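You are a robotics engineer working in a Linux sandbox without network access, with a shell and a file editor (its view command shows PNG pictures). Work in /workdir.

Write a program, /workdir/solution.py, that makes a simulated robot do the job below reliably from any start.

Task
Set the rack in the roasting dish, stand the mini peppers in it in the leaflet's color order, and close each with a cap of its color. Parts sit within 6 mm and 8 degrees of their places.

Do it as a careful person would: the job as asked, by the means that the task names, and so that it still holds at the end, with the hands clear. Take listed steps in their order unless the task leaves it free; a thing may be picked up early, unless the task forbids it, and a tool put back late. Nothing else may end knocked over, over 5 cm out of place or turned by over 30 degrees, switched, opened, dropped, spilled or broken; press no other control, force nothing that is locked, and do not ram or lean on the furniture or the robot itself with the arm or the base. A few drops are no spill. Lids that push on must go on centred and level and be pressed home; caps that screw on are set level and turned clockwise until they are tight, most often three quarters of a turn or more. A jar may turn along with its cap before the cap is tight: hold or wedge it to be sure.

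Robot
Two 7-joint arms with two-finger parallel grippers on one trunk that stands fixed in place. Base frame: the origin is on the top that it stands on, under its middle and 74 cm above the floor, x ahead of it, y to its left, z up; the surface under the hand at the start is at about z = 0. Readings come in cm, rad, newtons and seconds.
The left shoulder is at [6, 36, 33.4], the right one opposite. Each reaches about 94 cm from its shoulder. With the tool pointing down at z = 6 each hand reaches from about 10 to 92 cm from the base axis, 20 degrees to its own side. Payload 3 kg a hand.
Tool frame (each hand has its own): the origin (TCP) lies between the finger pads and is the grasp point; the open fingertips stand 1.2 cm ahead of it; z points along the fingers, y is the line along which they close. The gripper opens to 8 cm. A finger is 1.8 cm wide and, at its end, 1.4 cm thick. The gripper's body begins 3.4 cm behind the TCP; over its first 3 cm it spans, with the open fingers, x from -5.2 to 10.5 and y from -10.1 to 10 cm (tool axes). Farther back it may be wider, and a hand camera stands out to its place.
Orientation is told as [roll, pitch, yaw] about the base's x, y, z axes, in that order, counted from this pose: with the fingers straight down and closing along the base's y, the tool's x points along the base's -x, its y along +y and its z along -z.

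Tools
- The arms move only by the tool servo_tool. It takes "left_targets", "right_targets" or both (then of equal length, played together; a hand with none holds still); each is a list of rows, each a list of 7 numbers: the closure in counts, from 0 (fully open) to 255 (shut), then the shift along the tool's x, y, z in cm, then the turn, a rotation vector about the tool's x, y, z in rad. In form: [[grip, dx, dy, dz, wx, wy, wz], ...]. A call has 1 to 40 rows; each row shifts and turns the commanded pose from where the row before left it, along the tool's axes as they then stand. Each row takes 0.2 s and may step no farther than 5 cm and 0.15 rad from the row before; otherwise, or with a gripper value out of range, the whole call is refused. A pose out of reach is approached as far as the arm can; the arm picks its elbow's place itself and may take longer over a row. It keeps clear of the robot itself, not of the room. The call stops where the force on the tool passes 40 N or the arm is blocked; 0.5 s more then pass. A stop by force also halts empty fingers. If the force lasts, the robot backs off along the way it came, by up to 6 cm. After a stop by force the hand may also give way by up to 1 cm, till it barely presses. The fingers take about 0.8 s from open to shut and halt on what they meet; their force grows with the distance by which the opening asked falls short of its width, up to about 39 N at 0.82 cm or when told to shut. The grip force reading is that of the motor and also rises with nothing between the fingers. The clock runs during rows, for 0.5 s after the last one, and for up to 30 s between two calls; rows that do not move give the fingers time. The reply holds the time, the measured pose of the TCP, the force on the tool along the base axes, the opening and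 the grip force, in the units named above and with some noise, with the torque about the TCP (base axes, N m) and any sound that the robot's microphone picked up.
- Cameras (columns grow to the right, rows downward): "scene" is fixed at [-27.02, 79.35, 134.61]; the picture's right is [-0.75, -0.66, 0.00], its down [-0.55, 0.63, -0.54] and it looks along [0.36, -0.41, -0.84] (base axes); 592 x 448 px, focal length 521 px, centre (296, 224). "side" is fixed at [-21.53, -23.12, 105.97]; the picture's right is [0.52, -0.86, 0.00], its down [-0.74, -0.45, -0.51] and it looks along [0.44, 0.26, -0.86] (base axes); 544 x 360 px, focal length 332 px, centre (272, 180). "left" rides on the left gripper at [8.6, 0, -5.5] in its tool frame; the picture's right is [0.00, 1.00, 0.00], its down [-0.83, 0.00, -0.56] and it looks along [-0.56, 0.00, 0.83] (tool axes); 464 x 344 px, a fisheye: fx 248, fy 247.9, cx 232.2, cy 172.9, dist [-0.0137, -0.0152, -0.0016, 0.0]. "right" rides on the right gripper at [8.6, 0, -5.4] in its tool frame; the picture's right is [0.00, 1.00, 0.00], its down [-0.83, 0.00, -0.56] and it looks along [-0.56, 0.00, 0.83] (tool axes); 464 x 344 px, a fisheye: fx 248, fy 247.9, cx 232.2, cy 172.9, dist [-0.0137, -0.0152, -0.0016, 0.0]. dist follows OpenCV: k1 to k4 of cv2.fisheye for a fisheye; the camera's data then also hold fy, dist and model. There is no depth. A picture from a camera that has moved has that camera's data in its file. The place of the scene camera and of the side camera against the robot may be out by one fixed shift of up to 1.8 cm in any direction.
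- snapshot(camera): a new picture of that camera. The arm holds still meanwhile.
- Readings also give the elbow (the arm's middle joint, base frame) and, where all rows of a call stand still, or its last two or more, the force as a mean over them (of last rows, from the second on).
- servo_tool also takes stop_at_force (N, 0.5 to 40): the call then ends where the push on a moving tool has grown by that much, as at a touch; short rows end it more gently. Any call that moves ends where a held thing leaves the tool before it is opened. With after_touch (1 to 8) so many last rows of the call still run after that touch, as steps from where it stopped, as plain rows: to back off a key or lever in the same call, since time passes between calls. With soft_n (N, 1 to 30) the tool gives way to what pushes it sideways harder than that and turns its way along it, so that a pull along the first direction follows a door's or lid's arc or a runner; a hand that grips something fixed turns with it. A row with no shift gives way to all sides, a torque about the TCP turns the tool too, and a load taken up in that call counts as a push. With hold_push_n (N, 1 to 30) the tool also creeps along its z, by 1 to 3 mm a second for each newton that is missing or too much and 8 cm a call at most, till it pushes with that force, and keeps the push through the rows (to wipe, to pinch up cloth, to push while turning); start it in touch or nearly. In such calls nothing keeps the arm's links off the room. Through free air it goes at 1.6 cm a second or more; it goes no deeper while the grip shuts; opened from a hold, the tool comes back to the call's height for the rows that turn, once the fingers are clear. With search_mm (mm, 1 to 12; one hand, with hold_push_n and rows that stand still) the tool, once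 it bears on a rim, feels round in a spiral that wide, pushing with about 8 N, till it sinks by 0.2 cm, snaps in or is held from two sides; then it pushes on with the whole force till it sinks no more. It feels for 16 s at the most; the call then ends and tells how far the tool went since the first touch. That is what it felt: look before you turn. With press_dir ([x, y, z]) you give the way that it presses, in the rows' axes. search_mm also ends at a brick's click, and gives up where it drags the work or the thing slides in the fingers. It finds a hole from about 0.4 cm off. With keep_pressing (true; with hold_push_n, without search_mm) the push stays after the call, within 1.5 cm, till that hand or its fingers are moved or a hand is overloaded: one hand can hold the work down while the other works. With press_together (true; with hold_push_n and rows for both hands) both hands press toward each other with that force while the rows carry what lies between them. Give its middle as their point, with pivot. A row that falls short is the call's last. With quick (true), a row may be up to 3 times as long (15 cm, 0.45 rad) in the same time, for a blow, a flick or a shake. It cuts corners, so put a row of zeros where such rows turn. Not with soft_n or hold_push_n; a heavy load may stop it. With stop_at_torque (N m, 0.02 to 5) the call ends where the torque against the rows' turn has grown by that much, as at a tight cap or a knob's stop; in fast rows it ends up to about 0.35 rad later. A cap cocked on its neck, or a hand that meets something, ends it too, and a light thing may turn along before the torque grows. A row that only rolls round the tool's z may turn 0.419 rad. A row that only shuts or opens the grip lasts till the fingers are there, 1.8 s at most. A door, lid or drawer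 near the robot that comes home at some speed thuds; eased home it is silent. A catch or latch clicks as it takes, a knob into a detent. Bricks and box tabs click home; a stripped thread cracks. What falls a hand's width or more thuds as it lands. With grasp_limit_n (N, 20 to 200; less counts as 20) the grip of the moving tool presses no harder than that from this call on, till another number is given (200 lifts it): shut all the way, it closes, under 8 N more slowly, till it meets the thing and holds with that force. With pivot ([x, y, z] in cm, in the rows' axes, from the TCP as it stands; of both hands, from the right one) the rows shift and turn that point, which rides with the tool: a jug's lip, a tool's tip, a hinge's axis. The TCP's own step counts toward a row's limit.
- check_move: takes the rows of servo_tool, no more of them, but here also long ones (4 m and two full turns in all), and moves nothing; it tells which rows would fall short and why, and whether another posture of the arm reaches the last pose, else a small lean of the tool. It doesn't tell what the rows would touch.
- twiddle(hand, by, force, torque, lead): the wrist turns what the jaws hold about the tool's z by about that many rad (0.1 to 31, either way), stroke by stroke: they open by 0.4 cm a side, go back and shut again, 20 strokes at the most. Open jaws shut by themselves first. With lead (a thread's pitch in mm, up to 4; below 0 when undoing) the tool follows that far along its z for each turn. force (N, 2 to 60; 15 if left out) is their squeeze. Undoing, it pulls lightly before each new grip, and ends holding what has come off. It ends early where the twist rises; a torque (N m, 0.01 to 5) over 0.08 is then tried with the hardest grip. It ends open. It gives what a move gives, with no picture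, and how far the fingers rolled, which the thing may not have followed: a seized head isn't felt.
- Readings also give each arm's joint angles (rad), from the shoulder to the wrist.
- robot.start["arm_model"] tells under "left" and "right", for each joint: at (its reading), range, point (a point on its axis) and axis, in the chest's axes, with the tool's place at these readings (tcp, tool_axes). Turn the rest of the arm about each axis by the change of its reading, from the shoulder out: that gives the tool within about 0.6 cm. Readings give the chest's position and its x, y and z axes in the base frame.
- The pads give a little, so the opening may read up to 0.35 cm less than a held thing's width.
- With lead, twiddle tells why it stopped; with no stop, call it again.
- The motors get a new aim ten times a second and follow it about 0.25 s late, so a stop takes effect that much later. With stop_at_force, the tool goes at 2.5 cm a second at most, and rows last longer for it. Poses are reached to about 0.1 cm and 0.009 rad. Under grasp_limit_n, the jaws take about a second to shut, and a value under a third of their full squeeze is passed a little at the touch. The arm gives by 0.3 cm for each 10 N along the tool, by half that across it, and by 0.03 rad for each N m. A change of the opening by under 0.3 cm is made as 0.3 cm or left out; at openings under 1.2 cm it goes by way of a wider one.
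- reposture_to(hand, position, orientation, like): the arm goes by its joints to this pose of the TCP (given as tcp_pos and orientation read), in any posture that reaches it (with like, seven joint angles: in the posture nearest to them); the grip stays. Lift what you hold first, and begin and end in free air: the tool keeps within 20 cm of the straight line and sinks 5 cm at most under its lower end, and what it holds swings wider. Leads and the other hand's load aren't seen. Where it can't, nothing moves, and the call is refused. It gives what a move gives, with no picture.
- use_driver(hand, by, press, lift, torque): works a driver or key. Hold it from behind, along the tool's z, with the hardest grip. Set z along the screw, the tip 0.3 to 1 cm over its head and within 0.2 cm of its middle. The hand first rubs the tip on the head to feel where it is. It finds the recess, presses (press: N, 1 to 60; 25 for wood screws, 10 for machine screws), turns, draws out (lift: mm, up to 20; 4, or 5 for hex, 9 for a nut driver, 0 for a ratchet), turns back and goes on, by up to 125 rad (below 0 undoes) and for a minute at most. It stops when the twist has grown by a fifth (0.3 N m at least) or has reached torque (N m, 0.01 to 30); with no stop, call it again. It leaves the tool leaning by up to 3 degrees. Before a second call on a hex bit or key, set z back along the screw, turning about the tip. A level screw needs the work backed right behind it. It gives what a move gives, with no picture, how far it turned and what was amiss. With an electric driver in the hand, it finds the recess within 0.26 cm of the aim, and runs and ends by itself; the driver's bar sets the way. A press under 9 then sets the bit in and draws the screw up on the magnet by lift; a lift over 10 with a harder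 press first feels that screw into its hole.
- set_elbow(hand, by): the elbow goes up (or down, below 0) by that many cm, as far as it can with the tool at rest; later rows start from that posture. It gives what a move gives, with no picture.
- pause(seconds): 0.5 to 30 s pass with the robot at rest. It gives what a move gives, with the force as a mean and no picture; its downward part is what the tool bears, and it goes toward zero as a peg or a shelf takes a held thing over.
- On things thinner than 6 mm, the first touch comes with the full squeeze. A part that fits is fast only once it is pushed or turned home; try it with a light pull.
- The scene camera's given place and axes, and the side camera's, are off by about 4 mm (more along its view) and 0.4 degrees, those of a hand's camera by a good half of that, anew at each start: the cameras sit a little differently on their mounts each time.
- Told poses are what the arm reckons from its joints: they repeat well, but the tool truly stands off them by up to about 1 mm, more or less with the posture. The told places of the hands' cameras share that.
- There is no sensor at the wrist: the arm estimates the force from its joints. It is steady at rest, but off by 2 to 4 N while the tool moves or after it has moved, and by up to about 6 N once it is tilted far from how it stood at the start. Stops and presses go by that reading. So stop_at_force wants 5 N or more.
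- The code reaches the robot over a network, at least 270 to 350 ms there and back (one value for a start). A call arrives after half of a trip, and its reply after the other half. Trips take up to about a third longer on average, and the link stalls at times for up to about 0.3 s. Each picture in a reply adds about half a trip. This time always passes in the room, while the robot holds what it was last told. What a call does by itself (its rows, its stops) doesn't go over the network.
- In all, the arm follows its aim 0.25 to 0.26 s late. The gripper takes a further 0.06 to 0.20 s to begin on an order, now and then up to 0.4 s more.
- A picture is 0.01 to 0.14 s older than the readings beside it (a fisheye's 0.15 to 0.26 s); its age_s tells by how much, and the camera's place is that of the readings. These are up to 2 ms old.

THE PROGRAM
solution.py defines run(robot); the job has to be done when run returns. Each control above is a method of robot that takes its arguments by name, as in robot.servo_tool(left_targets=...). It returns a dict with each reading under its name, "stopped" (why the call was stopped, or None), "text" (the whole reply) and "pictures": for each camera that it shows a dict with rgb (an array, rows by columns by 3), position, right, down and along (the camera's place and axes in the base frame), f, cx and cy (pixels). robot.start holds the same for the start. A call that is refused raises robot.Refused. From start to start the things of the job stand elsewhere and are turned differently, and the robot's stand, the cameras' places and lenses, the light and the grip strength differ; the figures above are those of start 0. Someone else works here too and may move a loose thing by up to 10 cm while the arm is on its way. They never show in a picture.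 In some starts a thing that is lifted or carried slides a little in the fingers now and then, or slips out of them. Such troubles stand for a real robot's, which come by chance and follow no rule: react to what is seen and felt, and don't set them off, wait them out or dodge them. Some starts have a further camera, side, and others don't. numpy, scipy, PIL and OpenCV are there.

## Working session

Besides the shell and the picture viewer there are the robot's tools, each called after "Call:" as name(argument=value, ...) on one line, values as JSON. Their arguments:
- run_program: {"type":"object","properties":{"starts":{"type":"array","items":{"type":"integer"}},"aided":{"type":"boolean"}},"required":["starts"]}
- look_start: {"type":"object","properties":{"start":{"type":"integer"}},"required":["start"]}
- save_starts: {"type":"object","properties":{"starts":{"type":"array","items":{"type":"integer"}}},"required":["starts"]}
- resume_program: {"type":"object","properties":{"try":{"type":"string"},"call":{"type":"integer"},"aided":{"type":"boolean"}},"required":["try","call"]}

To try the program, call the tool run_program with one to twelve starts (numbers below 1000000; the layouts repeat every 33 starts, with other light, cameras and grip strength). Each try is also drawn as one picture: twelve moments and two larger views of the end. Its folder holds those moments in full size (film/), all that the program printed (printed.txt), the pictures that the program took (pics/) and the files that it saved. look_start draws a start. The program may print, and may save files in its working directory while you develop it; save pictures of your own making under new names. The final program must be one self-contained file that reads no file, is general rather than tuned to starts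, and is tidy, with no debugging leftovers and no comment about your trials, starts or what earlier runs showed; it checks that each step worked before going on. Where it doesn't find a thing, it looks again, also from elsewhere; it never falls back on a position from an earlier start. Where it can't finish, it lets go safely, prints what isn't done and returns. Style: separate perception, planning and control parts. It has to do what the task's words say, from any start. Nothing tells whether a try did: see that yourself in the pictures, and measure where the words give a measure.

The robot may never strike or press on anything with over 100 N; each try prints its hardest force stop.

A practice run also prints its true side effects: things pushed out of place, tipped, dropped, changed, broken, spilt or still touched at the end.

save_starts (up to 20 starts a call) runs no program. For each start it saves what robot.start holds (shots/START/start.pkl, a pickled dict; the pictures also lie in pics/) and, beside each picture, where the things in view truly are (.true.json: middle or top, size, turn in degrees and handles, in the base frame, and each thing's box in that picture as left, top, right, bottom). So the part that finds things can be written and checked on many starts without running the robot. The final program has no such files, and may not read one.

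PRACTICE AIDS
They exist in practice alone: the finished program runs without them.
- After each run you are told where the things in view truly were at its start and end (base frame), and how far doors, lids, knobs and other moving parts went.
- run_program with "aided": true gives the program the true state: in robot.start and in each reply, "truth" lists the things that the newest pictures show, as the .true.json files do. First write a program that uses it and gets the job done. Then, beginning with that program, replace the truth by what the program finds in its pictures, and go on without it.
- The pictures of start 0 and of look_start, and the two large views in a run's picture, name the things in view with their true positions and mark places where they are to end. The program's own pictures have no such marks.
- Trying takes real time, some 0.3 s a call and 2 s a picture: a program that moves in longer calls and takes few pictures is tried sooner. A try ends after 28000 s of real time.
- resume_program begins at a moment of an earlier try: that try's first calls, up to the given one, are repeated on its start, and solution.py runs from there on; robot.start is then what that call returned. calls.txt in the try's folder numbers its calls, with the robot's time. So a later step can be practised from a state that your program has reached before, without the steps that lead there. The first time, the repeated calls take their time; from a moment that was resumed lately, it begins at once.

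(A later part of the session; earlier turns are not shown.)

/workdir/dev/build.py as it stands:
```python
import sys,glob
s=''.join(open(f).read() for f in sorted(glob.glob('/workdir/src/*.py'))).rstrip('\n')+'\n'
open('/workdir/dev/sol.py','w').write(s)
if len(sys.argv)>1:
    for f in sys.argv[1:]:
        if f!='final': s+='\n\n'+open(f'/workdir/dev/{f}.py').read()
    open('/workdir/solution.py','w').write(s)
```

Call:
run_program(starts=[322,323,324,325,326,327,328,329,330,331,332], aided=true)

```text
start 322: the program ran to its end; ended at 756 s after 353 calls; force stops 0; side effects: none; picture: runs/042_start322/film.png
truly, at the start (base frame, cm): cream roasting dish middle [30.3, 11.5, 1.7], turned -90.0 degrees; steel pepper rack middle [27.5, 54.6, 2.5], turned -87.0 degrees; red mini pepper middle [16.4, -28.2, 2.8], turned 19.0 degrees; red pepper cap middle [54.6, 48.6, 2.9], turned -25.0 degrees; yellow mini pepper middle [35.6, -14.2, 3.8], turned -9.0 degrees; yellow pepper cap middle [44.0, 41.9, 2.9], turned -50.0 degrees; green mini pepper middle [34.4, -41.4, 3.8], turned 18.0 degrees; green pepper cap middle [44.0, 65.1, 2.9], turned -10.0 degrees; orange mini pepper middle [24.7, -31.5, 3.8], turned -15.0 degrees; orange pepper cap middle [52.0, 57.4, 2.9], turned 30.0 degrees; orange mini pepper middle [33.3, -23.5, 3.8], turned 10.0 degrees; orange pepper cap middle [54.6, 38.9, 2.9], turned -61.0 degrees; green mini pepper middle [17.5, -14.1, 2.8], turned -26.0 degrees; green pepper cap middle [44.0, 49.6, 2.9], turned 110.0 degrees; yellow mini pepper middle [27.1, -49.4, 2.3], turned 2.0 degrees; yellow pepper cap middle [55.3, 68.7, 2.9], turned -141.0 degrees
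truly, at the end (base frame, cm): cream roasting dish middle [30.3, 11.5, 1.7], turned -90.0 degrees; steel pepper rack middle [30.4, 11.5, 2.9], turned -90.0 degrees; red mini pepper middle [26.2, -0.7, 3.2], turned -147.0 degrees; red pepper cap middle [34.7, 23.5, 7.3], turned -64.0 degrees; yellow mini pepper middle [26.3, 7.5, 3.2], turned 48.0 degrees; yellow pepper cap middle [26.3, 7.5, 7.3], turned 159.0 degrees; green mini pepper middle [34.6, 7.4, 3.2], turned 69.0 degrees; green pepper cap middle [34.8, 7.4, 7.3], turned -100.0 degrees; orange mini pepper middle [26.0, 23.5, 3.2], turned -81.0 degrees; orange pepper cap middle [26.2, 23.5, 7.3], turned 68.0 degrees; orange mini pepper middle [34.7, -0.7, 3.2], turned 73.0 degrees; orange pepper cap middle [34.9, -0.7, 7.3], turned 178.0 degrees; green mini pepper middle [26.1, 15.4, 3.2], turned -75.0 degrees; green pepper cap middle [26.2, 15.4, 7.3], turned 2.0 degrees; yellow mini pepper middle [34.7, 15.2, 3.2], turned -40.0 degrees; yellow pepper cap middle [34.9, 15.3, 7.3], turned 147.0 degrees
#43 Trying again: the steel rack slipped out of the fingers.
#181 Trying again: the yellow pepper can't be taken as it lies.
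#353 The job is done.
cpu 93 pics 80 t 755.9 MB 322

start 323: the program ran to its end; ended at 781 s after 385 calls; force stops 0; side effects: none; picture: runs/042_start323/film.png
truly, at the start (base frame, cm): cream roasting dish middle [27.1, 23.4, 1.7], turned -90.0 degrees; steel pepper rack middle [22.8, 65.4, 2.5], turned -91.0 degrees; red mini pepper middle [10.7, -17.2, 2.8], turned 84.0 degrees; red pepper cap middle [47.8, 59.5, 2.9], turned -92.0 degrees; yellow mini pepper middle [28.9, -1.8, 3.8], turned -80.0 degrees; yellow pepper cap middle [39.7, 52.0, 2.9], turned -52.0 degrees; green mini pepper middle [32.7, -31.3, 3.8], turned -89.0 degrees; green pepper cap middle [40.4, 75.3, 2.9], turned -12.0 degrees; orange mini pepper middle [17.7, -11.1, 3.8], turned -177.0 degrees; orange pepper cap middle [48.1, 67.3, 2.9], turned 28.0 degrees; orange mini pepper middle [28.3, -13.5, 3.8], turned 10.0 degrees; orange pepper cap middle [47.6, 51.8, 2.9], turned 68.0 degrees; green mini pepper middle [15.2, -3.3, 3.8], turned 17.0 degrees; green pepper cap middle [39.9, 59.8, 2.9], turned 108.0 degrees; yellow pepper cap middle [51.0, 78.5, 2.9], turned 16.0 degrees; red mini pepper middle [28.3, -21.5, 3.8], turned 85.0 degrees
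truly, at the end (base frame, cm): cream roasting dish middle [27.1, 23.4, 1.7], turned -90.0 degrees; steel pepper rack middle [27.1, 23.4, 2.9], turned -90.0 degrees; red mini pepper middle [22.8, 11.5, 3.2], turned 6.0 degrees; red pepper cap middle [22.6, 11.4, 7.3], turned 121.0 degrees; yellow mini pepper middle [22.7, 19.2, 3.2], turned -14.0 degrees; yellow pepper cap middle [22.9, 19.2, 7.3], turned -104.0 degrees; green mini pepper middle [22.6, 27.2, 3.2], turned -152.0 degrees; green pepper cap middle [31.5, 19.3, 7.3], turned -154.0 degrees; orange mini pepper middle [31.4, 11.3, 3.2], turned -132.0 degrees; orange pepper cap middle [31.4, 11.2, 7.3], turned -36.0 degrees; orange mini pepper middle [22.6, 35.3, 3.2], turned -44.0 degrees; orange pepper cap middle [22.5, 35.2, 7.3], turned -42.0 degrees; green mini pepper middle [31.5, 19.3, 3.2], turned 26.0 degrees; green pepper cap middle [22.6, 27.3, 7.3], turned -49.0 degrees; yellow mini pepper middle [31.3, 27.4, 3.2], turned 178.0 degrees; yellow pepper cap middle [31.3, 27.3, 7.3], turned -78.0 degrees
#63 Trying again: the orange pepper slipped out of the fingers.
#385 The job is done.
cpu 98 pics 80 t 780.4 MB 318

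start 324: the program ran to its end; ended at 702 s after 341 calls; force stops 0; side effects: none; picture: runs/042_start324/film.png
truly, at the start (base frame, cm): cream roasting dish middle [31.3, 19.0, 1.7], turned -86.0 degrees; steel pepper rack middle [27.3, 60.4, 2.5], turned -97.0 degrees; red mini pepper middle [25.1, -10.8, 3.8], turned 73.0 degrees; red pepper cap middle [57.5, 54.4, 2.4], turned -173.0 degrees; yellow mini pepper middle [37.9, -6.4, 3.8], turned 8.0 degrees; yellow pepper cap middle [44.0, 46.9, 2.9], turned -50.0 degrees; green mini pepper middle [36.6, -45.4, 2.3], turned -12.0 degrees; green pepper cap middle [43.4, 72.1, 2.9], turned 75.0 degrees; orange mini pepper middle [24.7, -26.5, 3.8], turned -15.0 degrees; orange pepper cap middle [51.9, 62.4, 2.9], turned 30.0 degrees; orange mini pepper middle [35.9, -15.0, 3.8], turned 52.0 degrees; orange pepper cap middle [52.4, 43.8, 2.9], turned -13.0 degrees; green mini pepper middle [15.5, -21.6, 2.8], turned -122.0 degrees; green pepper cap middle [44.0, 54.6, 2.9], turned 110.0 degrees; yellow mini pepper middle [22.1, -38.1, 3.8], turned -177.0 degrees; yellow pepper cap middle [52.7, 76.4, 2.3], turned -110.0 degrees
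truly, at the end (base frame, cm): cream roasting dish middle [31.3, 19.0, 1.7], turned -86.0 degrees; steel pepper rack middle [31.3, 18.9, 2.9], turned -86.0 degrees; red mini pepper middle [34.6, 31.3, 3.2], turned 95.0 degrees; red pepper cap middle [27.9, 6.6, 7.3], turned -18.0 degrees; yellow mini pepper middle [35.3, 23.3, 3.2], turned 93.0 degrees; yellow pepper cap middle [27.3, 14.7, 7.3], turned -76.0 degrees; green mini pepper middle [35.8, 15.5, 3.2], turned -180.0 degrees; green pepper cap middle [35.8, 15.5, 7.3], turned 11.0 degrees; orange mini pepper middle [26.0, 30.6, 3.2], turned -67.0 degrees; orange pepper cap middle [26.0, 30.6, 7.3], turned -58.0 degrees; orange mini pepper middle [36.6, 7.3, 3.2], turned 67.0 degrees; orange pepper cap middle [36.6, 7.3, 7.3], turned 50.0 degrees; green mini pepper middle [26.6, 22.6, 3.2], turned -136.0 degrees; green pepper cap middle [26.7, 22.7, 7.3], turned 21.0 degrees; yellow mini pepper middle [27.4, 14.8, 3.2], turned 77.0 degrees; yellow pepper cap middle [35.3, 23.2, 7.3], turned -69.0 degrees
#88 Trying again: the red pepper is not where it was.
#173 Trying again: the green pepper slipped out of the fingers.
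#341 The job is done.
cpu 85 pics 77 t 701.6 MB 318

start 325: the program ran to its end; ended at 843 s after 395 calls; force stops 0; side effects: none; picture: runs/042_start325/film.png
truly, at the start (base frame, cm): cream roasting dish middle [25.5, 23.0, 1.7], turned -90.0 degrees; steel pepper rack middle [22.4, 64.0, 2.5], turned -95.0 degrees; red mini pepper middle [19.7, -13.5, 3.8], turned -90.0 degrees; red pepper cap middle [47.7, 58.5, 2.9], turned -175.0 degrees; yellow mini pepper middle [38.8, -3.2, 2.3], turned -102.0 degrees; yellow pepper cap middle [41.0, 50.8, 2.9], turned 162.0 degrees; green mini pepper middle [30.4, -31.7, 3.8], turned 37.0 degrees; green pepper cap middle [38.2, 81.1, 2.3], turned 64.0 degrees; orange mini pepper middle [11.0, -10.1, 2.8], turned 98.0 degrees; orange pepper cap middle [47.0, 67.4, 2.9], turned 30.0 degrees; orange mini pepper middle [28.3, -13.5, 3.8], turned 10.0 degrees; orange pepper cap middle [52.6, 50.6, 2.3], turned 97.0 degrees; green mini pepper middle [19.7, -5.5, 3.8], turned 35.0 degrees; green pepper cap middle [39.0, 59.6, 2.9], turned 110.0 degrees; yellow mini pepper middle [19.3, -26.2, 3.8], turned 146.0 degrees; yellow pepper cap middle [48.0, 77.6, 2.9], turned -8.0 degrees
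truly, at the end (base frame, cm): cream roasting dish middle [25.5, 23.0, 1.7], turned -90.0 degrees; steel pepper rack middle [25.4, 22.8, 2.9], turned -90.0 degrees; red mini pepper middle [29.8, 35.0, 3.2], turned -31.0 degrees; red pepper cap middle [21.1, 10.9, 7.3], turned 127.0 degrees; yellow mini pepper middle [29.9, 26.9, 3.2], turned -51.0 degrees; yellow pepper cap middle [21.2, 18.8, 7.3], turned 56.0 degrees; green mini pepper middle [29.9, 19.0, 3.2], turned -12.0 degrees; green pepper cap middle [20.9, 27.0, 7.3], turned 129.0 degrees; orange mini pepper middle [29.9, 11.0, 3.2], turned 58.0 degrees; orange pepper cap middle [21.0, 35.0, 7.3], turned -92.0 degrees; orange mini pepper middle [21.1, 34.9, 3.2], turned -57.0 degrees; orange pepper cap middle [29.8, 10.9, 7.3], turned -97.0 degrees; green mini pepper middle [21.0, 26.9, 3.2], turned -62.0 degrees; green pepper cap middle [29.9, 19.0, 7.3], turned -2.0 degrees; yellow mini pepper middle [21.2, 18.9, 3.2], turned 10.0 degrees; yellow pepper cap middle [30.0, 26.9, 7.3], turned -93.0 degrees
#158 Trying again: the yellow pepper can't be taken as it lies.
#273 Trying again: the fingers closed to 0.0 cm on the yellow cap.
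#395 The job is done.
cpu 99 pics 80 t 843.2 MB 317

start 326: the program ran to its end; ended at 816 s after 372 calls; force stops 0; side effects: none; picture: runs/042_start326/film.png
truly, at the start (base frame, cm): cream roasting dish middle [31.2, 18.6, 1.7], turned -90.0 degrees; steel pepper rack middle [27.0, 60.7, 2.5], turned -92.0 degrees; red mini pepper middle [23.7, -19.5, 3.8], turned -91.0 degrees; red pepper cap middle [53.1, 58.2, 2.9], turned -146.0 degrees; yellow mini pepper middle [43.8, -9.5, 2.3], turned -92.0 degrees; yellow pepper cap middle [44.0, 46.9, 2.9], turned -50.0 degrees; green mini pepper middle [31.7, -46.9, 2.3], turned -8.0 degrees; green pepper cap middle [44.0, 70.2, 2.9], turned -10.0 degrees; orange mini pepper middle [23.5, -27.5, 3.8], turned -16.0 degrees; orange pepper cap middle [55.9, 67.3, 2.9], turned 76.0 degrees; orange mini pepper middle [43.6, -20.3, 2.3], turned 74.0 degrees; orange pepper cap middle [55.6, 44.3, 2.9], turned -169.0 degrees; green mini pepper middle [15.4, -11.3, 2.8], turned -141.0 degrees; green pepper cap middle [44.0, 54.6, 2.9], turned 110.0 degrees; yellow mini pepper middle [21.2, -39.6, 3.8], turned 2.0 degrees; yellow pepper cap middle [54.7, 76.4, 2.3], turned -56.0 degrees
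truly, at the end (base frame, cm): cream roasting dish middle [31.2, 18.6, 1.7], turned -90.0 degrees; steel pepper rack middle [31.2, 18.6, 2.9], turned -91.0 degrees; red mini pepper middle [26.8, 6.7, 3.2], turned -84.0 degrees; red pepper cap middle [35.5, 30.4, 7.3], turned -115.0 degrees; yellow mini pepper middle [35.7, 22.5, 3.2], turned 27.0 degrees; yellow pepper cap middle [35.6, 22.4, 7.3], turned -29.0 degrees; green mini pepper middle [35.6, 14.6, 3.2], turned 162.0 degrees; green pepper cap middle [26.9, 22.5, 7.3], turned -116.0 degrees; orange mini pepper middle [35.5, 6.5, 3.2], turned 36.0 degrees; orange pepper cap middle [35.4, 6.5, 7.3], turned 7.0 degrees; orange mini pepper middle [26.9, 30.5, 3.2], turned -178.0 degrees; orange pepper cap middle [27.0, 30.5, 7.3], turned 96.0 degrees; green mini pepper middle [26.8, 22.5, 3.2], turned -175.0 degrees; green pepper cap middle [35.8, 14.6, 7.3], turned -156.0 degrees; yellow mini pepper middle [27.0, 14.8, 3.2], turned -120.0 degrees; yellow pepper cap middle [26.9, 14.6, 7.3], turned -55.0 degrees
#372 The job is done.
cpu 90 pics 80 t 816.0 MB 317

start 327: the program ran to its end; ended at 803 s after 398 calls; force stops 0; side effects: none; picture: runs/042_start327/film.png
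truly, at the start (base frame, cm): cream roasting dish middle [32.0, 19.1, 1.7], turned -92.0 degrees; steel pepper rack middle [28.8, 58.4, 2.5], turned -91.0 degrees; red mini pepper middle [15.7, -20.8, 2.8], turned 128.0 degrees; red pepper cap middle [51.9, 54.6, 2.9], turned -90.0 degrees; yellow mini pepper middle [43.9, -8.2, 2.3], turned -112.0 degrees; yellow pepper cap middle [44.0, 46.9, 2.9], turned -50.0 degrees; green mini pepper middle [44.7, -18.4, 2.3], turned 66.0 degrees; green pepper cap middle [44.0, 70.2, 2.9], turned -10.0 degrees; orange mini pepper middle [24.7, -26.5, 3.8], turned -15.0 degrees; orange pepper cap middle [51.9, 62.4, 2.9], turned 30.0 degrees; orange mini pepper middle [29.4, -16.4, 3.8], turned 97.0 degrees; orange pepper cap middle [57.6, 47.7, 2.3], turned 95.0 degrees; green mini pepper middle [21.3, -7.3, 3.8], turned 3.0 degrees; green pepper cap middle [44.0, 54.6, 2.9], turned 110.0 degrees; yellow mini pepper middle [21.2, -37.6, 3.8], turned 51.0 degrees; yellow pepper cap middle [53.6, 74.4, 2.9], turned 16.0 degrees
truly, at the end (base frame, cm): cream roasting dish middle [32.0, 19.1, 1.7], turned -92.0 degrees; steel pepper rack middle [32.0, 19.0, 2.9], turned -93.0 degrees; red mini pepper middle [37.0, 31.0, 3.2], turned 108.0 degrees; red pepper cap middle [27.2, 6.9, 7.3], turned -146.0 degrees; yellow mini pepper middle [36.5, 23.0, 3.2], turned -9.0 degrees; yellow pepper cap middle [36.5, 23.1, 7.3], turned -149.0 degrees; green mini pepper middle [27.9, 23.4, 3.2], turned 121.0 degrees; green pepper cap middle [27.9, 23.4, 7.3], turned -152.0 degrees; orange mini pepper middle [28.1, 31.0, 3.2], turned -53.0 degrees; orange pepper cap middle [35.9, 6.8, 7.3], turned -34.0 degrees; orange mini pepper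 middle [35.8, 6.9, 3.2], turned 92.0 degrees; orange pepper cap middle [28.1, 31.2, 7.3], turned 9.0 degrees; green mini pepper middle [36.2, 14.9, 3.2], turned -24.0 degrees; green pepper cap middle [36.2, 14.8, 7.3], turned 7.0 degrees; yellow mini pepper middle [27.5, 15.3, 3.2], turned -63.0 degrees; yellow pepper cap middle [27.6, 15.4, 7.3], turned -95.0 degrees
#130 Trying again: the fingers closed to 0.0 cm on the red pepper.
#223 Trying again: the orange cap slipped out of the fingers.
#398 The job is done.
cpu 90 pics 84 t 802.4 MB 320

start 328: the program ran to its end; ended at 869 s after 406 calls; force stops 0; side effects: none; picture: runs/042_start328/film.png
truly, at the start (base frame, cm): cream roasting dish middle [31.8, 16.6, 1.7], turned -85.0 degrees; steel pepper rack middle [27.6, 63.3, 2.5], turned -86.0 degrees; red mini pepper middle [13.5, -17.1, 2.3], turned -103.0 degrees; red pepper cap middle [54.1, 54.9, 2.9], turned 169.0 degrees; yellow mini pepper middle [28.0, -10.0, 3.8], turned -83.0 degrees; yellow pepper cap middle [44.0, 46.9, 2.9], turned -50.0 degrees; green mini pepper middle [35.8, -36.6, 3.8], turned -151.0 degrees; green pepper cap middle [48.9, 76.3, 2.1], turned 173.0 degrees; orange mini pepper middle [24.7, -26.5, 3.8], turned -15.0 degrees; orange pepper cap middle [57.8, 63.8, 2.1], turned 31.0 degrees; orange mini pepper middle [40.3, -15.0, 2.8], turned -67.0 degrees; orange pepper cap middle [51.9, 46.9, 2.9], turned 70.0 degrees; green mini pepper middle [14.8, -8.6, 2.8], turned 171.0 degrees; green pepper cap middle [44.0, 54.6, 2.9], turned 110.0 degrees; yellow mini pepper middle [26.9, -45.7, 2.3], turned -25.0 degrees; yellow pepper cap middle [57.2, 75.7, 2.3], turned 25.0 degrees
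truly, at the end (base frame, cm): cream roasting dish middle [31.8, 16.6, 1.7], turned -85.0 degrees; steel pepper rack middle [31.8, 16.4, 2.9], turned -85.0 degrees; red mini pepper middle [28.4, 4.3, 3.2], turned -154.0 degrees; red pepper cap middle [35.2, 28.8, 7.3], turned 55.0 degrees; yellow mini pepper middle [27.8, 12.1, 3.2], turned -117.0 degrees; yellow pepper cap middle [27.7, 12.2, 7.3], turned -82.0 degrees; green mini pepper middle [36.6, 12.9, 3.2], turned -147.0 degrees; green pepper cap middle [27.0, 20.2, 7.3], turned -109.0 degrees; orange mini pepper middle [26.5, 27.9, 3.2], turned -83.0 degrees; orange pepper cap middle [26.4, 28.0, 7.3], turned 153.0 degrees; orange mini pepper middle [37.1, 5.0, 3.2], turned -67.0 degrees; orange pepper cap middle [37.0, 4.9, 7.3], turned 40.0 degrees; green mini pepper middle [27.2, 20.2, 3.2], turned 140.0 degrees; green pepper cap middle [36.4, 12.9, 7.3], turned 42.0 degrees; yellow mini pepper middle [35.6, 20.9, 3.2], turned 132.0 degrees; yellow pepper cap middle [35.6, 20.9, 7.3], turned 94.0 degrees
#64 Trying again: the fingers closed to 0.0 cm on the orange pepper.
#163 Trying again: the red pepper can't be taken as it lies.
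#224 Trying again: the red pepper could not be set down there.
#279 Trying again: a finger touched something on its way to the green cap.
#406 The job is done.
cpu 104 pics 90 t 868.4 MB 328

start 329: the program ran to its end; ended at 698 s after 343 calls; force stops 0; side effects: none; picture: runs/042_start329/film.png
truly, at the start (base frame, cm): cream roasting dish middle [30.6, 18.5, 1.7], turned -83.0 degrees; steel pepper rack middle [29.5, 62.3, 2.5], turned -91.0 degrees; red mini pepper middle [13.5, -23.1, 2.8], turned 52.0 degrees; red pepper cap middle [52.8, 54.3, 2.9], turned -91.0 degrees; yellow mini pepper middle [32.0, -7.6, 3.8], turned -156.0 degrees; yellow pepper cap middle [44.9, 46.6, 2.9], turned -51.0 degrees; green mini pepper middle [32.6, -41.6, 2.8], turned 59.0 degrees; green pepper cap middle [44.7, 73.9, 2.9], turned 133.0 degrees; orange mini pepper middle [22.0, -24.0, 3.8], turned 34.0 degrees; orange pepper cap middle [52.9, 62.0, 2.9], turned 29.0 degrees; orange mini pepper middle [30.0, -18.7, 3.8], turned 12.0 degrees; orange pepper cap middle [58.5, 46.1, 2.3], turned -170.0 degrees; green mini pepper middle [20.6, -8.5, 3.8], turned 163.0 degrees; green pepper cap middle [44.9, 54.3, 2.9], turned 109.0 degrees; yellow mini pepper middle [23.4, -38.4, 3.8], turned 128.0 degrees; yellow pepper cap middle [53.0, 69.8, 2.9], turned 149.0 degrees
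truly, at the end (base frame, cm): cream roasting dish middle [30.6, 18.5, 1.7], turned -83.0 degrees; steel pepper rack middle [30.6, 18.5, 2.9], turned -83.0 degrees; red mini pepper middle [27.9, 6.4, 3.2], turned -31.0 degrees; red pepper cap middle [27.8, 6.3, 7.3], turned -68.0 degrees; yellow mini pepper middle [34.3, 23.1, 3.2], turned -138.0 degrees; yellow pepper cap middle [26.9, 14.3, 7.3], turned -92.0 degrees; green mini pepper middle [25.8, 22.2, 3.2], turned 62.0 degrees; green pepper cap middle [25.9, 22.2, 7.3], turned 30.0 degrees; orange mini pepper middle [25.2, 29.8, 3.2], turned 23.0 degrees; orange pepper cap middle [25.3, 29.9, 7.3], turned -106.0 degrees; orange mini pepper middle [36.1, 7.3, 3.2], turned -34.0 degrees; orange pepper cap middle [36.3, 7.3, 7.3], turned 17.0 degrees; green mini pepper middle [35.3, 15.1, 3.2], turned 156.0 degrees; green pepper cap middle [35.3, 15.2, 7.3], turned 48.0 degrees; yellow mini pepper middle [26.9, 14.3, 3.2], turned 57.0 degrees; yellow pepper cap middle [34.5, 23.2, 7.3], turned 105.0 degrees
#171 Trying again: a finger touched something on its way to the orange pepper.
#343 The job is done.
cpu 81 pics 80 t 697.8 MB 317

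start 330: the program ran to its end; ended at 668 s after 312 calls; force stops 0; side effects: none; picture: runs/042_start330/film.png
truly, at the start (base frame, cm): cream roasting dish middle [31.3, 18.9, 1.7], turned -91.0 degrees; steel pepper rack middle [27.3, 58.1, 2.5], turned -85.0 degrees; red mini pepper middle [24.8, -18.7, 3.8], turned -89.0 degrees; red pepper cap middle [53.9, 53.3, 2.9], turned 147.0 degrees; yellow mini pepper middle [34.7, -10.2, 3.8], turned 155.0 degrees; yellow pepper cap middle [44.0, 46.9, 2.9], turned -50.0 degrees; green mini pepper middle [37.3, -34.4, 3.8], turned 124.0 degrees; green pepper cap middle [43.7, 72.6, 2.9], turned -56.0 degrees; orange mini pepper middle [22.3, -12.1, 3.8], turned 2.0 degrees; orange pepper cap middle [55.5, 60.7, 2.9], turned -96.0 degrees; orange mini pepper middle [33.4, -18.6, 3.8], turned 11.0 degrees; orange pepper cap middle [57.8, 45.7, 2.1], turned 12.0 degrees; green mini pepper middle [15.2, -26.5, 2.8], turned 71.0 degrees; green pepper cap middle [44.0, 54.6, 2.9], turned 110.0 degrees; yellow mini pepper middle [20.7, -39.0, 3.8], turned -52.0 degrees; yellow pepper cap middle [55.5, 70.0, 2.9], turned 175.0 degrees
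truly, at the end (base frame, cm): cream roasting dish middle [31.3, 18.9, 1.7], turned -91.0 degrees; steel pepper rack middle [31.2, 18.9, 2.9], turned -91.0 degrees; red mini pepper middle [35.6, 31.0, 3.2], turned -67.0 degrees; red pepper cap middle [26.8, 6.9, 7.3], turned 94.0 degrees; yellow mini pepper middle [27.1, 15.0, 3.2], turned -163.0 degrees; yellow pepper cap middle [26.9, 15.0, 7.3], turned -167.0 degrees; green mini pepper middle [27.1, 23.1, 3.2], turned 151.0 degrees; green pepper cap middle [35.6, 14.8, 7.3], turned -160.0 degrees; orange mini pepper middle [27.1, 31.1, 3.2], turned -75.0 degrees; orange pepper cap middle [27.0, 31.1, 7.3], turned 71.0 degrees; orange mini pepper middle [35.3, 6.7, 3.2], turned 3.0 degrees; orange pepper cap middle [35.3, 6.8, 7.3], turned -162.0 degrees; green mini pepper middle [35.5, 14.8, 3.2], turned -18.0 degrees; green pepper cap middle [27.0, 23.2, 7.3], turned 4.0 degrees; yellow mini pepper middle [35.4, 23.0, 3.2], turned -147.0 degrees; yellow pepper cap middle [35.5, 23.1, 7.3], turned 80.0 degrees
#312 The job is done.
cpu 74 pics 69 t 667.5 MB 315

start 331: the program ran to its end; ended at 707 s after 347 calls; force stops 0; side effects: none; picture: runs/042_start331/film.png
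truly, at the start (base frame, cm): cream roasting dish middle [32.4, 17.1, 1.7], turned -93.0 degrees; steel pepper rack middle [27.6, 57.0, 2.5], turned -86.0 degrees; red mini pepper middle [15.7, -24.7, 2.8], turned 54.0 degrees; red pepper cap middle [51.9, 54.6, 2.9], turned -90.0 degrees; yellow mini pepper middle [34.4, -8.4, 3.8], turned 14.0 degrees; yellow pepper cap middle [43.9, 43.0, 2.9], turned 8.0 degrees; green mini pepper middle [35.7, -35.5, 3.8], turned 37.0 degrees; green pepper cap middle [44.0, 70.2, 2.9], turned -10.0 degrees; orange mini pepper middle [25.2, -9.1, 3.8], turned 112.0 degrees; orange pepper cap middle [54.4, 61.3, 2.9], turned 10.0 degrees; orange mini pepper middle [33.7, -18.3, 3.8], turned 9.0 degrees; orange pepper cap middle [55.3, 47.4, 2.9], turned 20.0 degrees; green mini pepper middle [15.9, -16.2, 2.8], turned -25.0 degrees; green pepper cap middle [43.3, 51.9, 2.9], turned 18.0 degrees; yellow mini pepper middle [25.2, -41.0, 2.8], turned 36.0 degrees; yellow pepper cap middle [53.7, 76.2, 2.3], turned 42.0 degrees
truly, at the end (base frame, cm): cream roasting dish middle [32.4, 17.1, 1.7], turned -93.0 degrees; steel pepper rack middle [32.4, 17.1, 2.9], turned -94.0 degrees; red mini pepper middle [27.2, 5.4, 3.2], turned -33.0 degrees; red pepper cap middle [27.3, 5.4, 7.3], turned -178.0 degrees; yellow mini pepper middle [27.8, 13.3, 3.2], turned 58.0 degrees; yellow pepper cap middle [36.9, 20.8, 7.3], turned -21.0 degrees; green mini pepper middle [28.3, 21.5, 3.2], turned 10.0 degrees; green pepper cap middle [36.5, 12.9, 7.3], turned -40.0 degrees; orange mini pepper middle [36.0, 4.9, 3.2], turned 88.0 degrees; orange pepper cap middle [36.0, 5.0, 7.3], turned -95.0 degrees; orange mini pepper middle [28.8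, 29.5, 3.2], turned -12.0 degrees; orange pepper cap middle [28.6, 29.4, 7.3], turned -8.0 degrees; green mini pepper middle [36.5, 12.8, 3.2], turned -58.0 degrees; green pepper cap middle [28.4, 21.5, 7.3], turned -166.0 degrees; yellow mini pepper middle [36.7, 20.8, 3.2], turned 77.0 degrees; yellow pepper cap middle [27.8, 13.4, 7.3], turned 133.0 degrees
#347 The job is done.
cpu 77 pics 74 t 706.8 MB 311

start 332: the program ran to its end; ended at 756 s after 356 calls; force stops 0; side effects: none; picture: runs/042_start332/film.png
truly, at the start (base frame, cm): cream roasting dish middle [31.2, 24.8, 1.7], turned -89.0 degrees; steel pepper rack middle [28.4, 65.9, 2.5], turned -90.0 degrees; red mini pepper middle [15.9, -18.1, 2.8], turned -175.0 degrees; red pepper cap middle [53.8, 59.5, 2.9], turned -87.0 degrees; yellow mini pepper middle [34.4, -1.9, 3.8], turned -97.0 degrees; yellow pepper cap middle [46.3, 51.3, 2.9], turned -47.0 degrees; green mini pepper middle [31.7, -32.2, 3.8], turned -70.0 degrees; green pepper cap middle [48.9, 75.8, 2.9], turned -85.0 degrees; orange mini pepper middle [24.4, -16.3, 3.8], turned 10.0 degrees; orange pepper cap middle [56.9, 70.0, 2.9], turned -90.0 degrees; orange mini pepper middle [34.0, -13.8, 3.8], turned 9.0 degrees; orange pepper cap middle [54.2, 51.7, 2.9], turned 73.0 degrees; green mini pepper middle [23.1, -5.0, 3.8], turned 20.0 degrees; green pepper cap middle [45.9, 59.1, 2.9], turned 113.0 degrees; yellow mini pepper middle [22.7, -40.8, 2.3], turned 175.0 degrees; yellow pepper cap middle [58.7, 78.1, 2.3], turned 62.0 degrees
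truly, at the end (base frame, cm): cream roasting dish middle [31.2, 24.8, 1.7], turned -89.0 degrees; steel pepper rack middle [31.3, 24.7, 2.9], turned -89.0 degrees; red mini pepper middle [35.1, 36.8, 3.2], turned -161.0 degrees; red pepper cap middle [27.0, 12.8, 7.3], turned 133.0 degrees; yellow mini pepper middle [27.1, 20.8, 3.2], turned -10.0 degrees; yellow pepper cap middle [27.1, 20.7, 7.3], turned -146.0 degrees; green mini pepper middle [26.9, 28.6, 3.2], turned -107.0 degrees; green pepper cap middle [35.6, 20.9, 7.3], turned 179.0 degrees; orange mini pepper middle [26.7, 36.5, 3.2], turned -39.0 degrees; orange pepper cap middle [26.7, 36.6, 7.3], turned 173.0 degrees; orange mini pepper middle [35.9, 12.9, 3.2], turned -19.0 degrees; orange pepper cap middle [35.9, 12.9, 7.3], turned -66.0 degrees; green mini pepper middle [35.6, 20.8, 3.2], turned -3.0 degrees; green pepper cap middle [26.9, 28.7, 7.3], turned 53.0 degrees; yellow mini pepper middle [35.4, 28.8, 3.2], turned -72.0 degrees; yellow pepper cap middle [35.4, 28.7, 7.3], turned -63.0 degrees
#48 Trying again: the fingers closed to 0.0 cm on the steel rack.
#356 The job is done.
cpu 94 pics 79 t 755.6 MB 317
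```

```bash
cd /workdir && python3 dev/build.py final && cp solution.py /tmp/final_v2.py && cd dev && export OMP_NUM_THREADS=1 && python3 judge.py $(ls ../runs | grep -E '^042') | sed -E 's/ z \[.*\] tilt/ tilt/' | cut -c1-190; grep -h -B12 -A3 "could not be set down" ../runs/042_start328/trace.txt | sed -E 's/ dish\[[^]]*\]//; s/ rack\[[^]]*\]//' | cut -c1-220
```

```text
042_start322 rack [-0.   0.1] -0.1 | n 7 7 pepper/rack 0.19/0.28 /dish 0.23/0.31 | cap/pepper 0.20/0.22 /rack 0.14/0.31 /dish 0.23/0.38 tilt 0 dish err [0.15 0.18]
042_start323 rack [0. 0.] -0.1 | n 7 7 pepper/rack 0.15/0.25 /dish 0.15/0.24 | cap/pepper 0.10/0.22 /rack 0.19/0.29 /dish 0.19/0.28 tilt 0 dish err [ 0.18 -0.02]
042_start324 rack [ 0.1  -0.01] -0.1 | n 7 7 pepper/rack 0.16/0.29 /dish 0.13/0.19 | cap/pepper 0.05/0.14 /rack 0.12/0.29 /dish 0.11/0.19 tilt 0 dish err [0.13 0.04]
042_start325 rack [ 0.2 -0.1] -0.2 | n 7 7 pepper/rack 0.23/0.27 /dish 0.08/0.20 | cap/pepper 0.12/0.14 /rack 0.22/0.32 /dish 0.18/0.28 tilt 0 dish err [-0.01 -0.1 ]
042_start326 rack [0. 0.] -0.5 | n 7 7 pepper/rack 0.16/0.22 /dish 0.12/0.22 | cap/pepper 0.12/0.22 /rack 0.16/0.36 /dish 0.13/0.31 tilt 0 dish err [0.08 0.1 ]
042_start327 rack [0.1 0. ] -0.5 | n 7 7 pepper/rack 0.20/0.26 /dish 0.08/0.28 | cap/pepper 0.12/0.20 /rack 0.21/0.31 /dish 0.16/0.37 tilt 0 dish err [-0.05  0.06]
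042_start328 rack [ 0.2  -0.02] -0.1 | n 7 7 pepper/rack 0.21/0.23 /dish 0.16/0.30 | cap/pepper 0.14/0.20 /rack 0.14/0.25 /dish 0.16/0.23 tilt 0 dish err [-0.03 -0.12]
042_start329 rack [0. 0.] -0.1 | n 7 7 pepper/rack 0.28/0.36 /dish 0.28/0.36 | cap/pepper 0.14/0.22 /rack 0.24/0.38 /dish 0.24/0.39 tilt 0 dish err [-0.14  0.07]
042_start330 rack [ 0.  -0.1] -0.4 | n 7 7 pepper/rack 0.16/0.28 /dish 0.16/0.30 | cap/pepper 0.12/0.20 /rack 0.18/0.30 /dish 0.15/0.30 tilt 0 dish err [-0.01 -0.01]
042_start331 rack [0. 0.] -0.3 | n 7 7 pepper/rack 0.15/0.24 /dish 0.17/0.23 | cap/pepper 0.10/0.22 /rack 0.08/0.25 /dish 0.13/0.20 tilt 0 dish err [-0.02 -0.  ]
042_start332 rack [0.1 0.1] -0.2 | n 7 7 pepper/rack 0.16/0.36 /dish 0.15/0.23 | cap/pepper 0.10/0.10 /rack 0.16/0.22 /dish 0.13/0.22 tilt 0 dish err [-0.02 -0.01]
#216 t483 c75    servo right [35.1, -16.71, 3.74] gap 7.31 F [0.3, -0.5, -1.1] {'stop_at_force': 8.0}  
#217 t485 c75    servo right [35.11, -16.7, 3.72] gap 4.81 F [0.2, -0.3, -0.8] {'grasp_limit_n': 20}  
#218 t487 c75    servo right [35.12, -16.77, 12.78] gap 4.81 F [-0.7, -1.4, -3.8]   
#218 t487 c75 plan_place -> right tcp[28.5, 4.2, 4.6] z[-0.45, 0.21, -0.87] cost2.5
#219 t490 c75    repos right [32.59, -5.24, 11.78] gap 4.81 F [-1.1, 0.7, -3.8]   
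#220 t492 c75    repos right [28.49, 4.25, 13.6] gap 4.81 F [0.5, 1.7, -2.0]   
#221 t492 c76 take_in -> pic51 8P 8C LOAD red pepper c[27.52, 4.59, 12.2] tilt12 s0.97 v1 intool[1.72, -0.0, 3.91]
#221 t492 c76 plan_place -> right tcp[28.6, 3.1, 4.5] z[-0.08, 0.61, -0.79] cost4.0
#222 t495 c76    repos right [27.93, 5.34, 12.95] gap 4.81 F [-1.2, -0.1, -3.1]   
#223 t497 c76    repos right [28.62, 3.08, 13.55] gap 4.81 F [-2.6, 1.2, -3.2]   
#224 t497 c76 take_in -> pic52 8P 8C LOAD red pepper c[28.31, 4.46, 12.28] tilt7 s0.97 v1 intool[1.7, 0.01, 3.94]
#224 t497 c76 plan_place -> None
#224 t497 c76 PRINT Trying again: the red pepper could not be set down there.
#224 t497 c76 plan_place -> right tcp[35.2, -16.9, 5.0] z[-0.52, 0.47, -0.71] cost2.7
#224 t497 c76 plan_place -> right tcp[35.2, -16.9, 5.0] z[-0.52, 0.47, -0.71] cost2.7
#225 t501 c76    repos right [35.18, -16.97, 13.98] gap 4.81 F [-3.2, 1.6, -2.4]   
```

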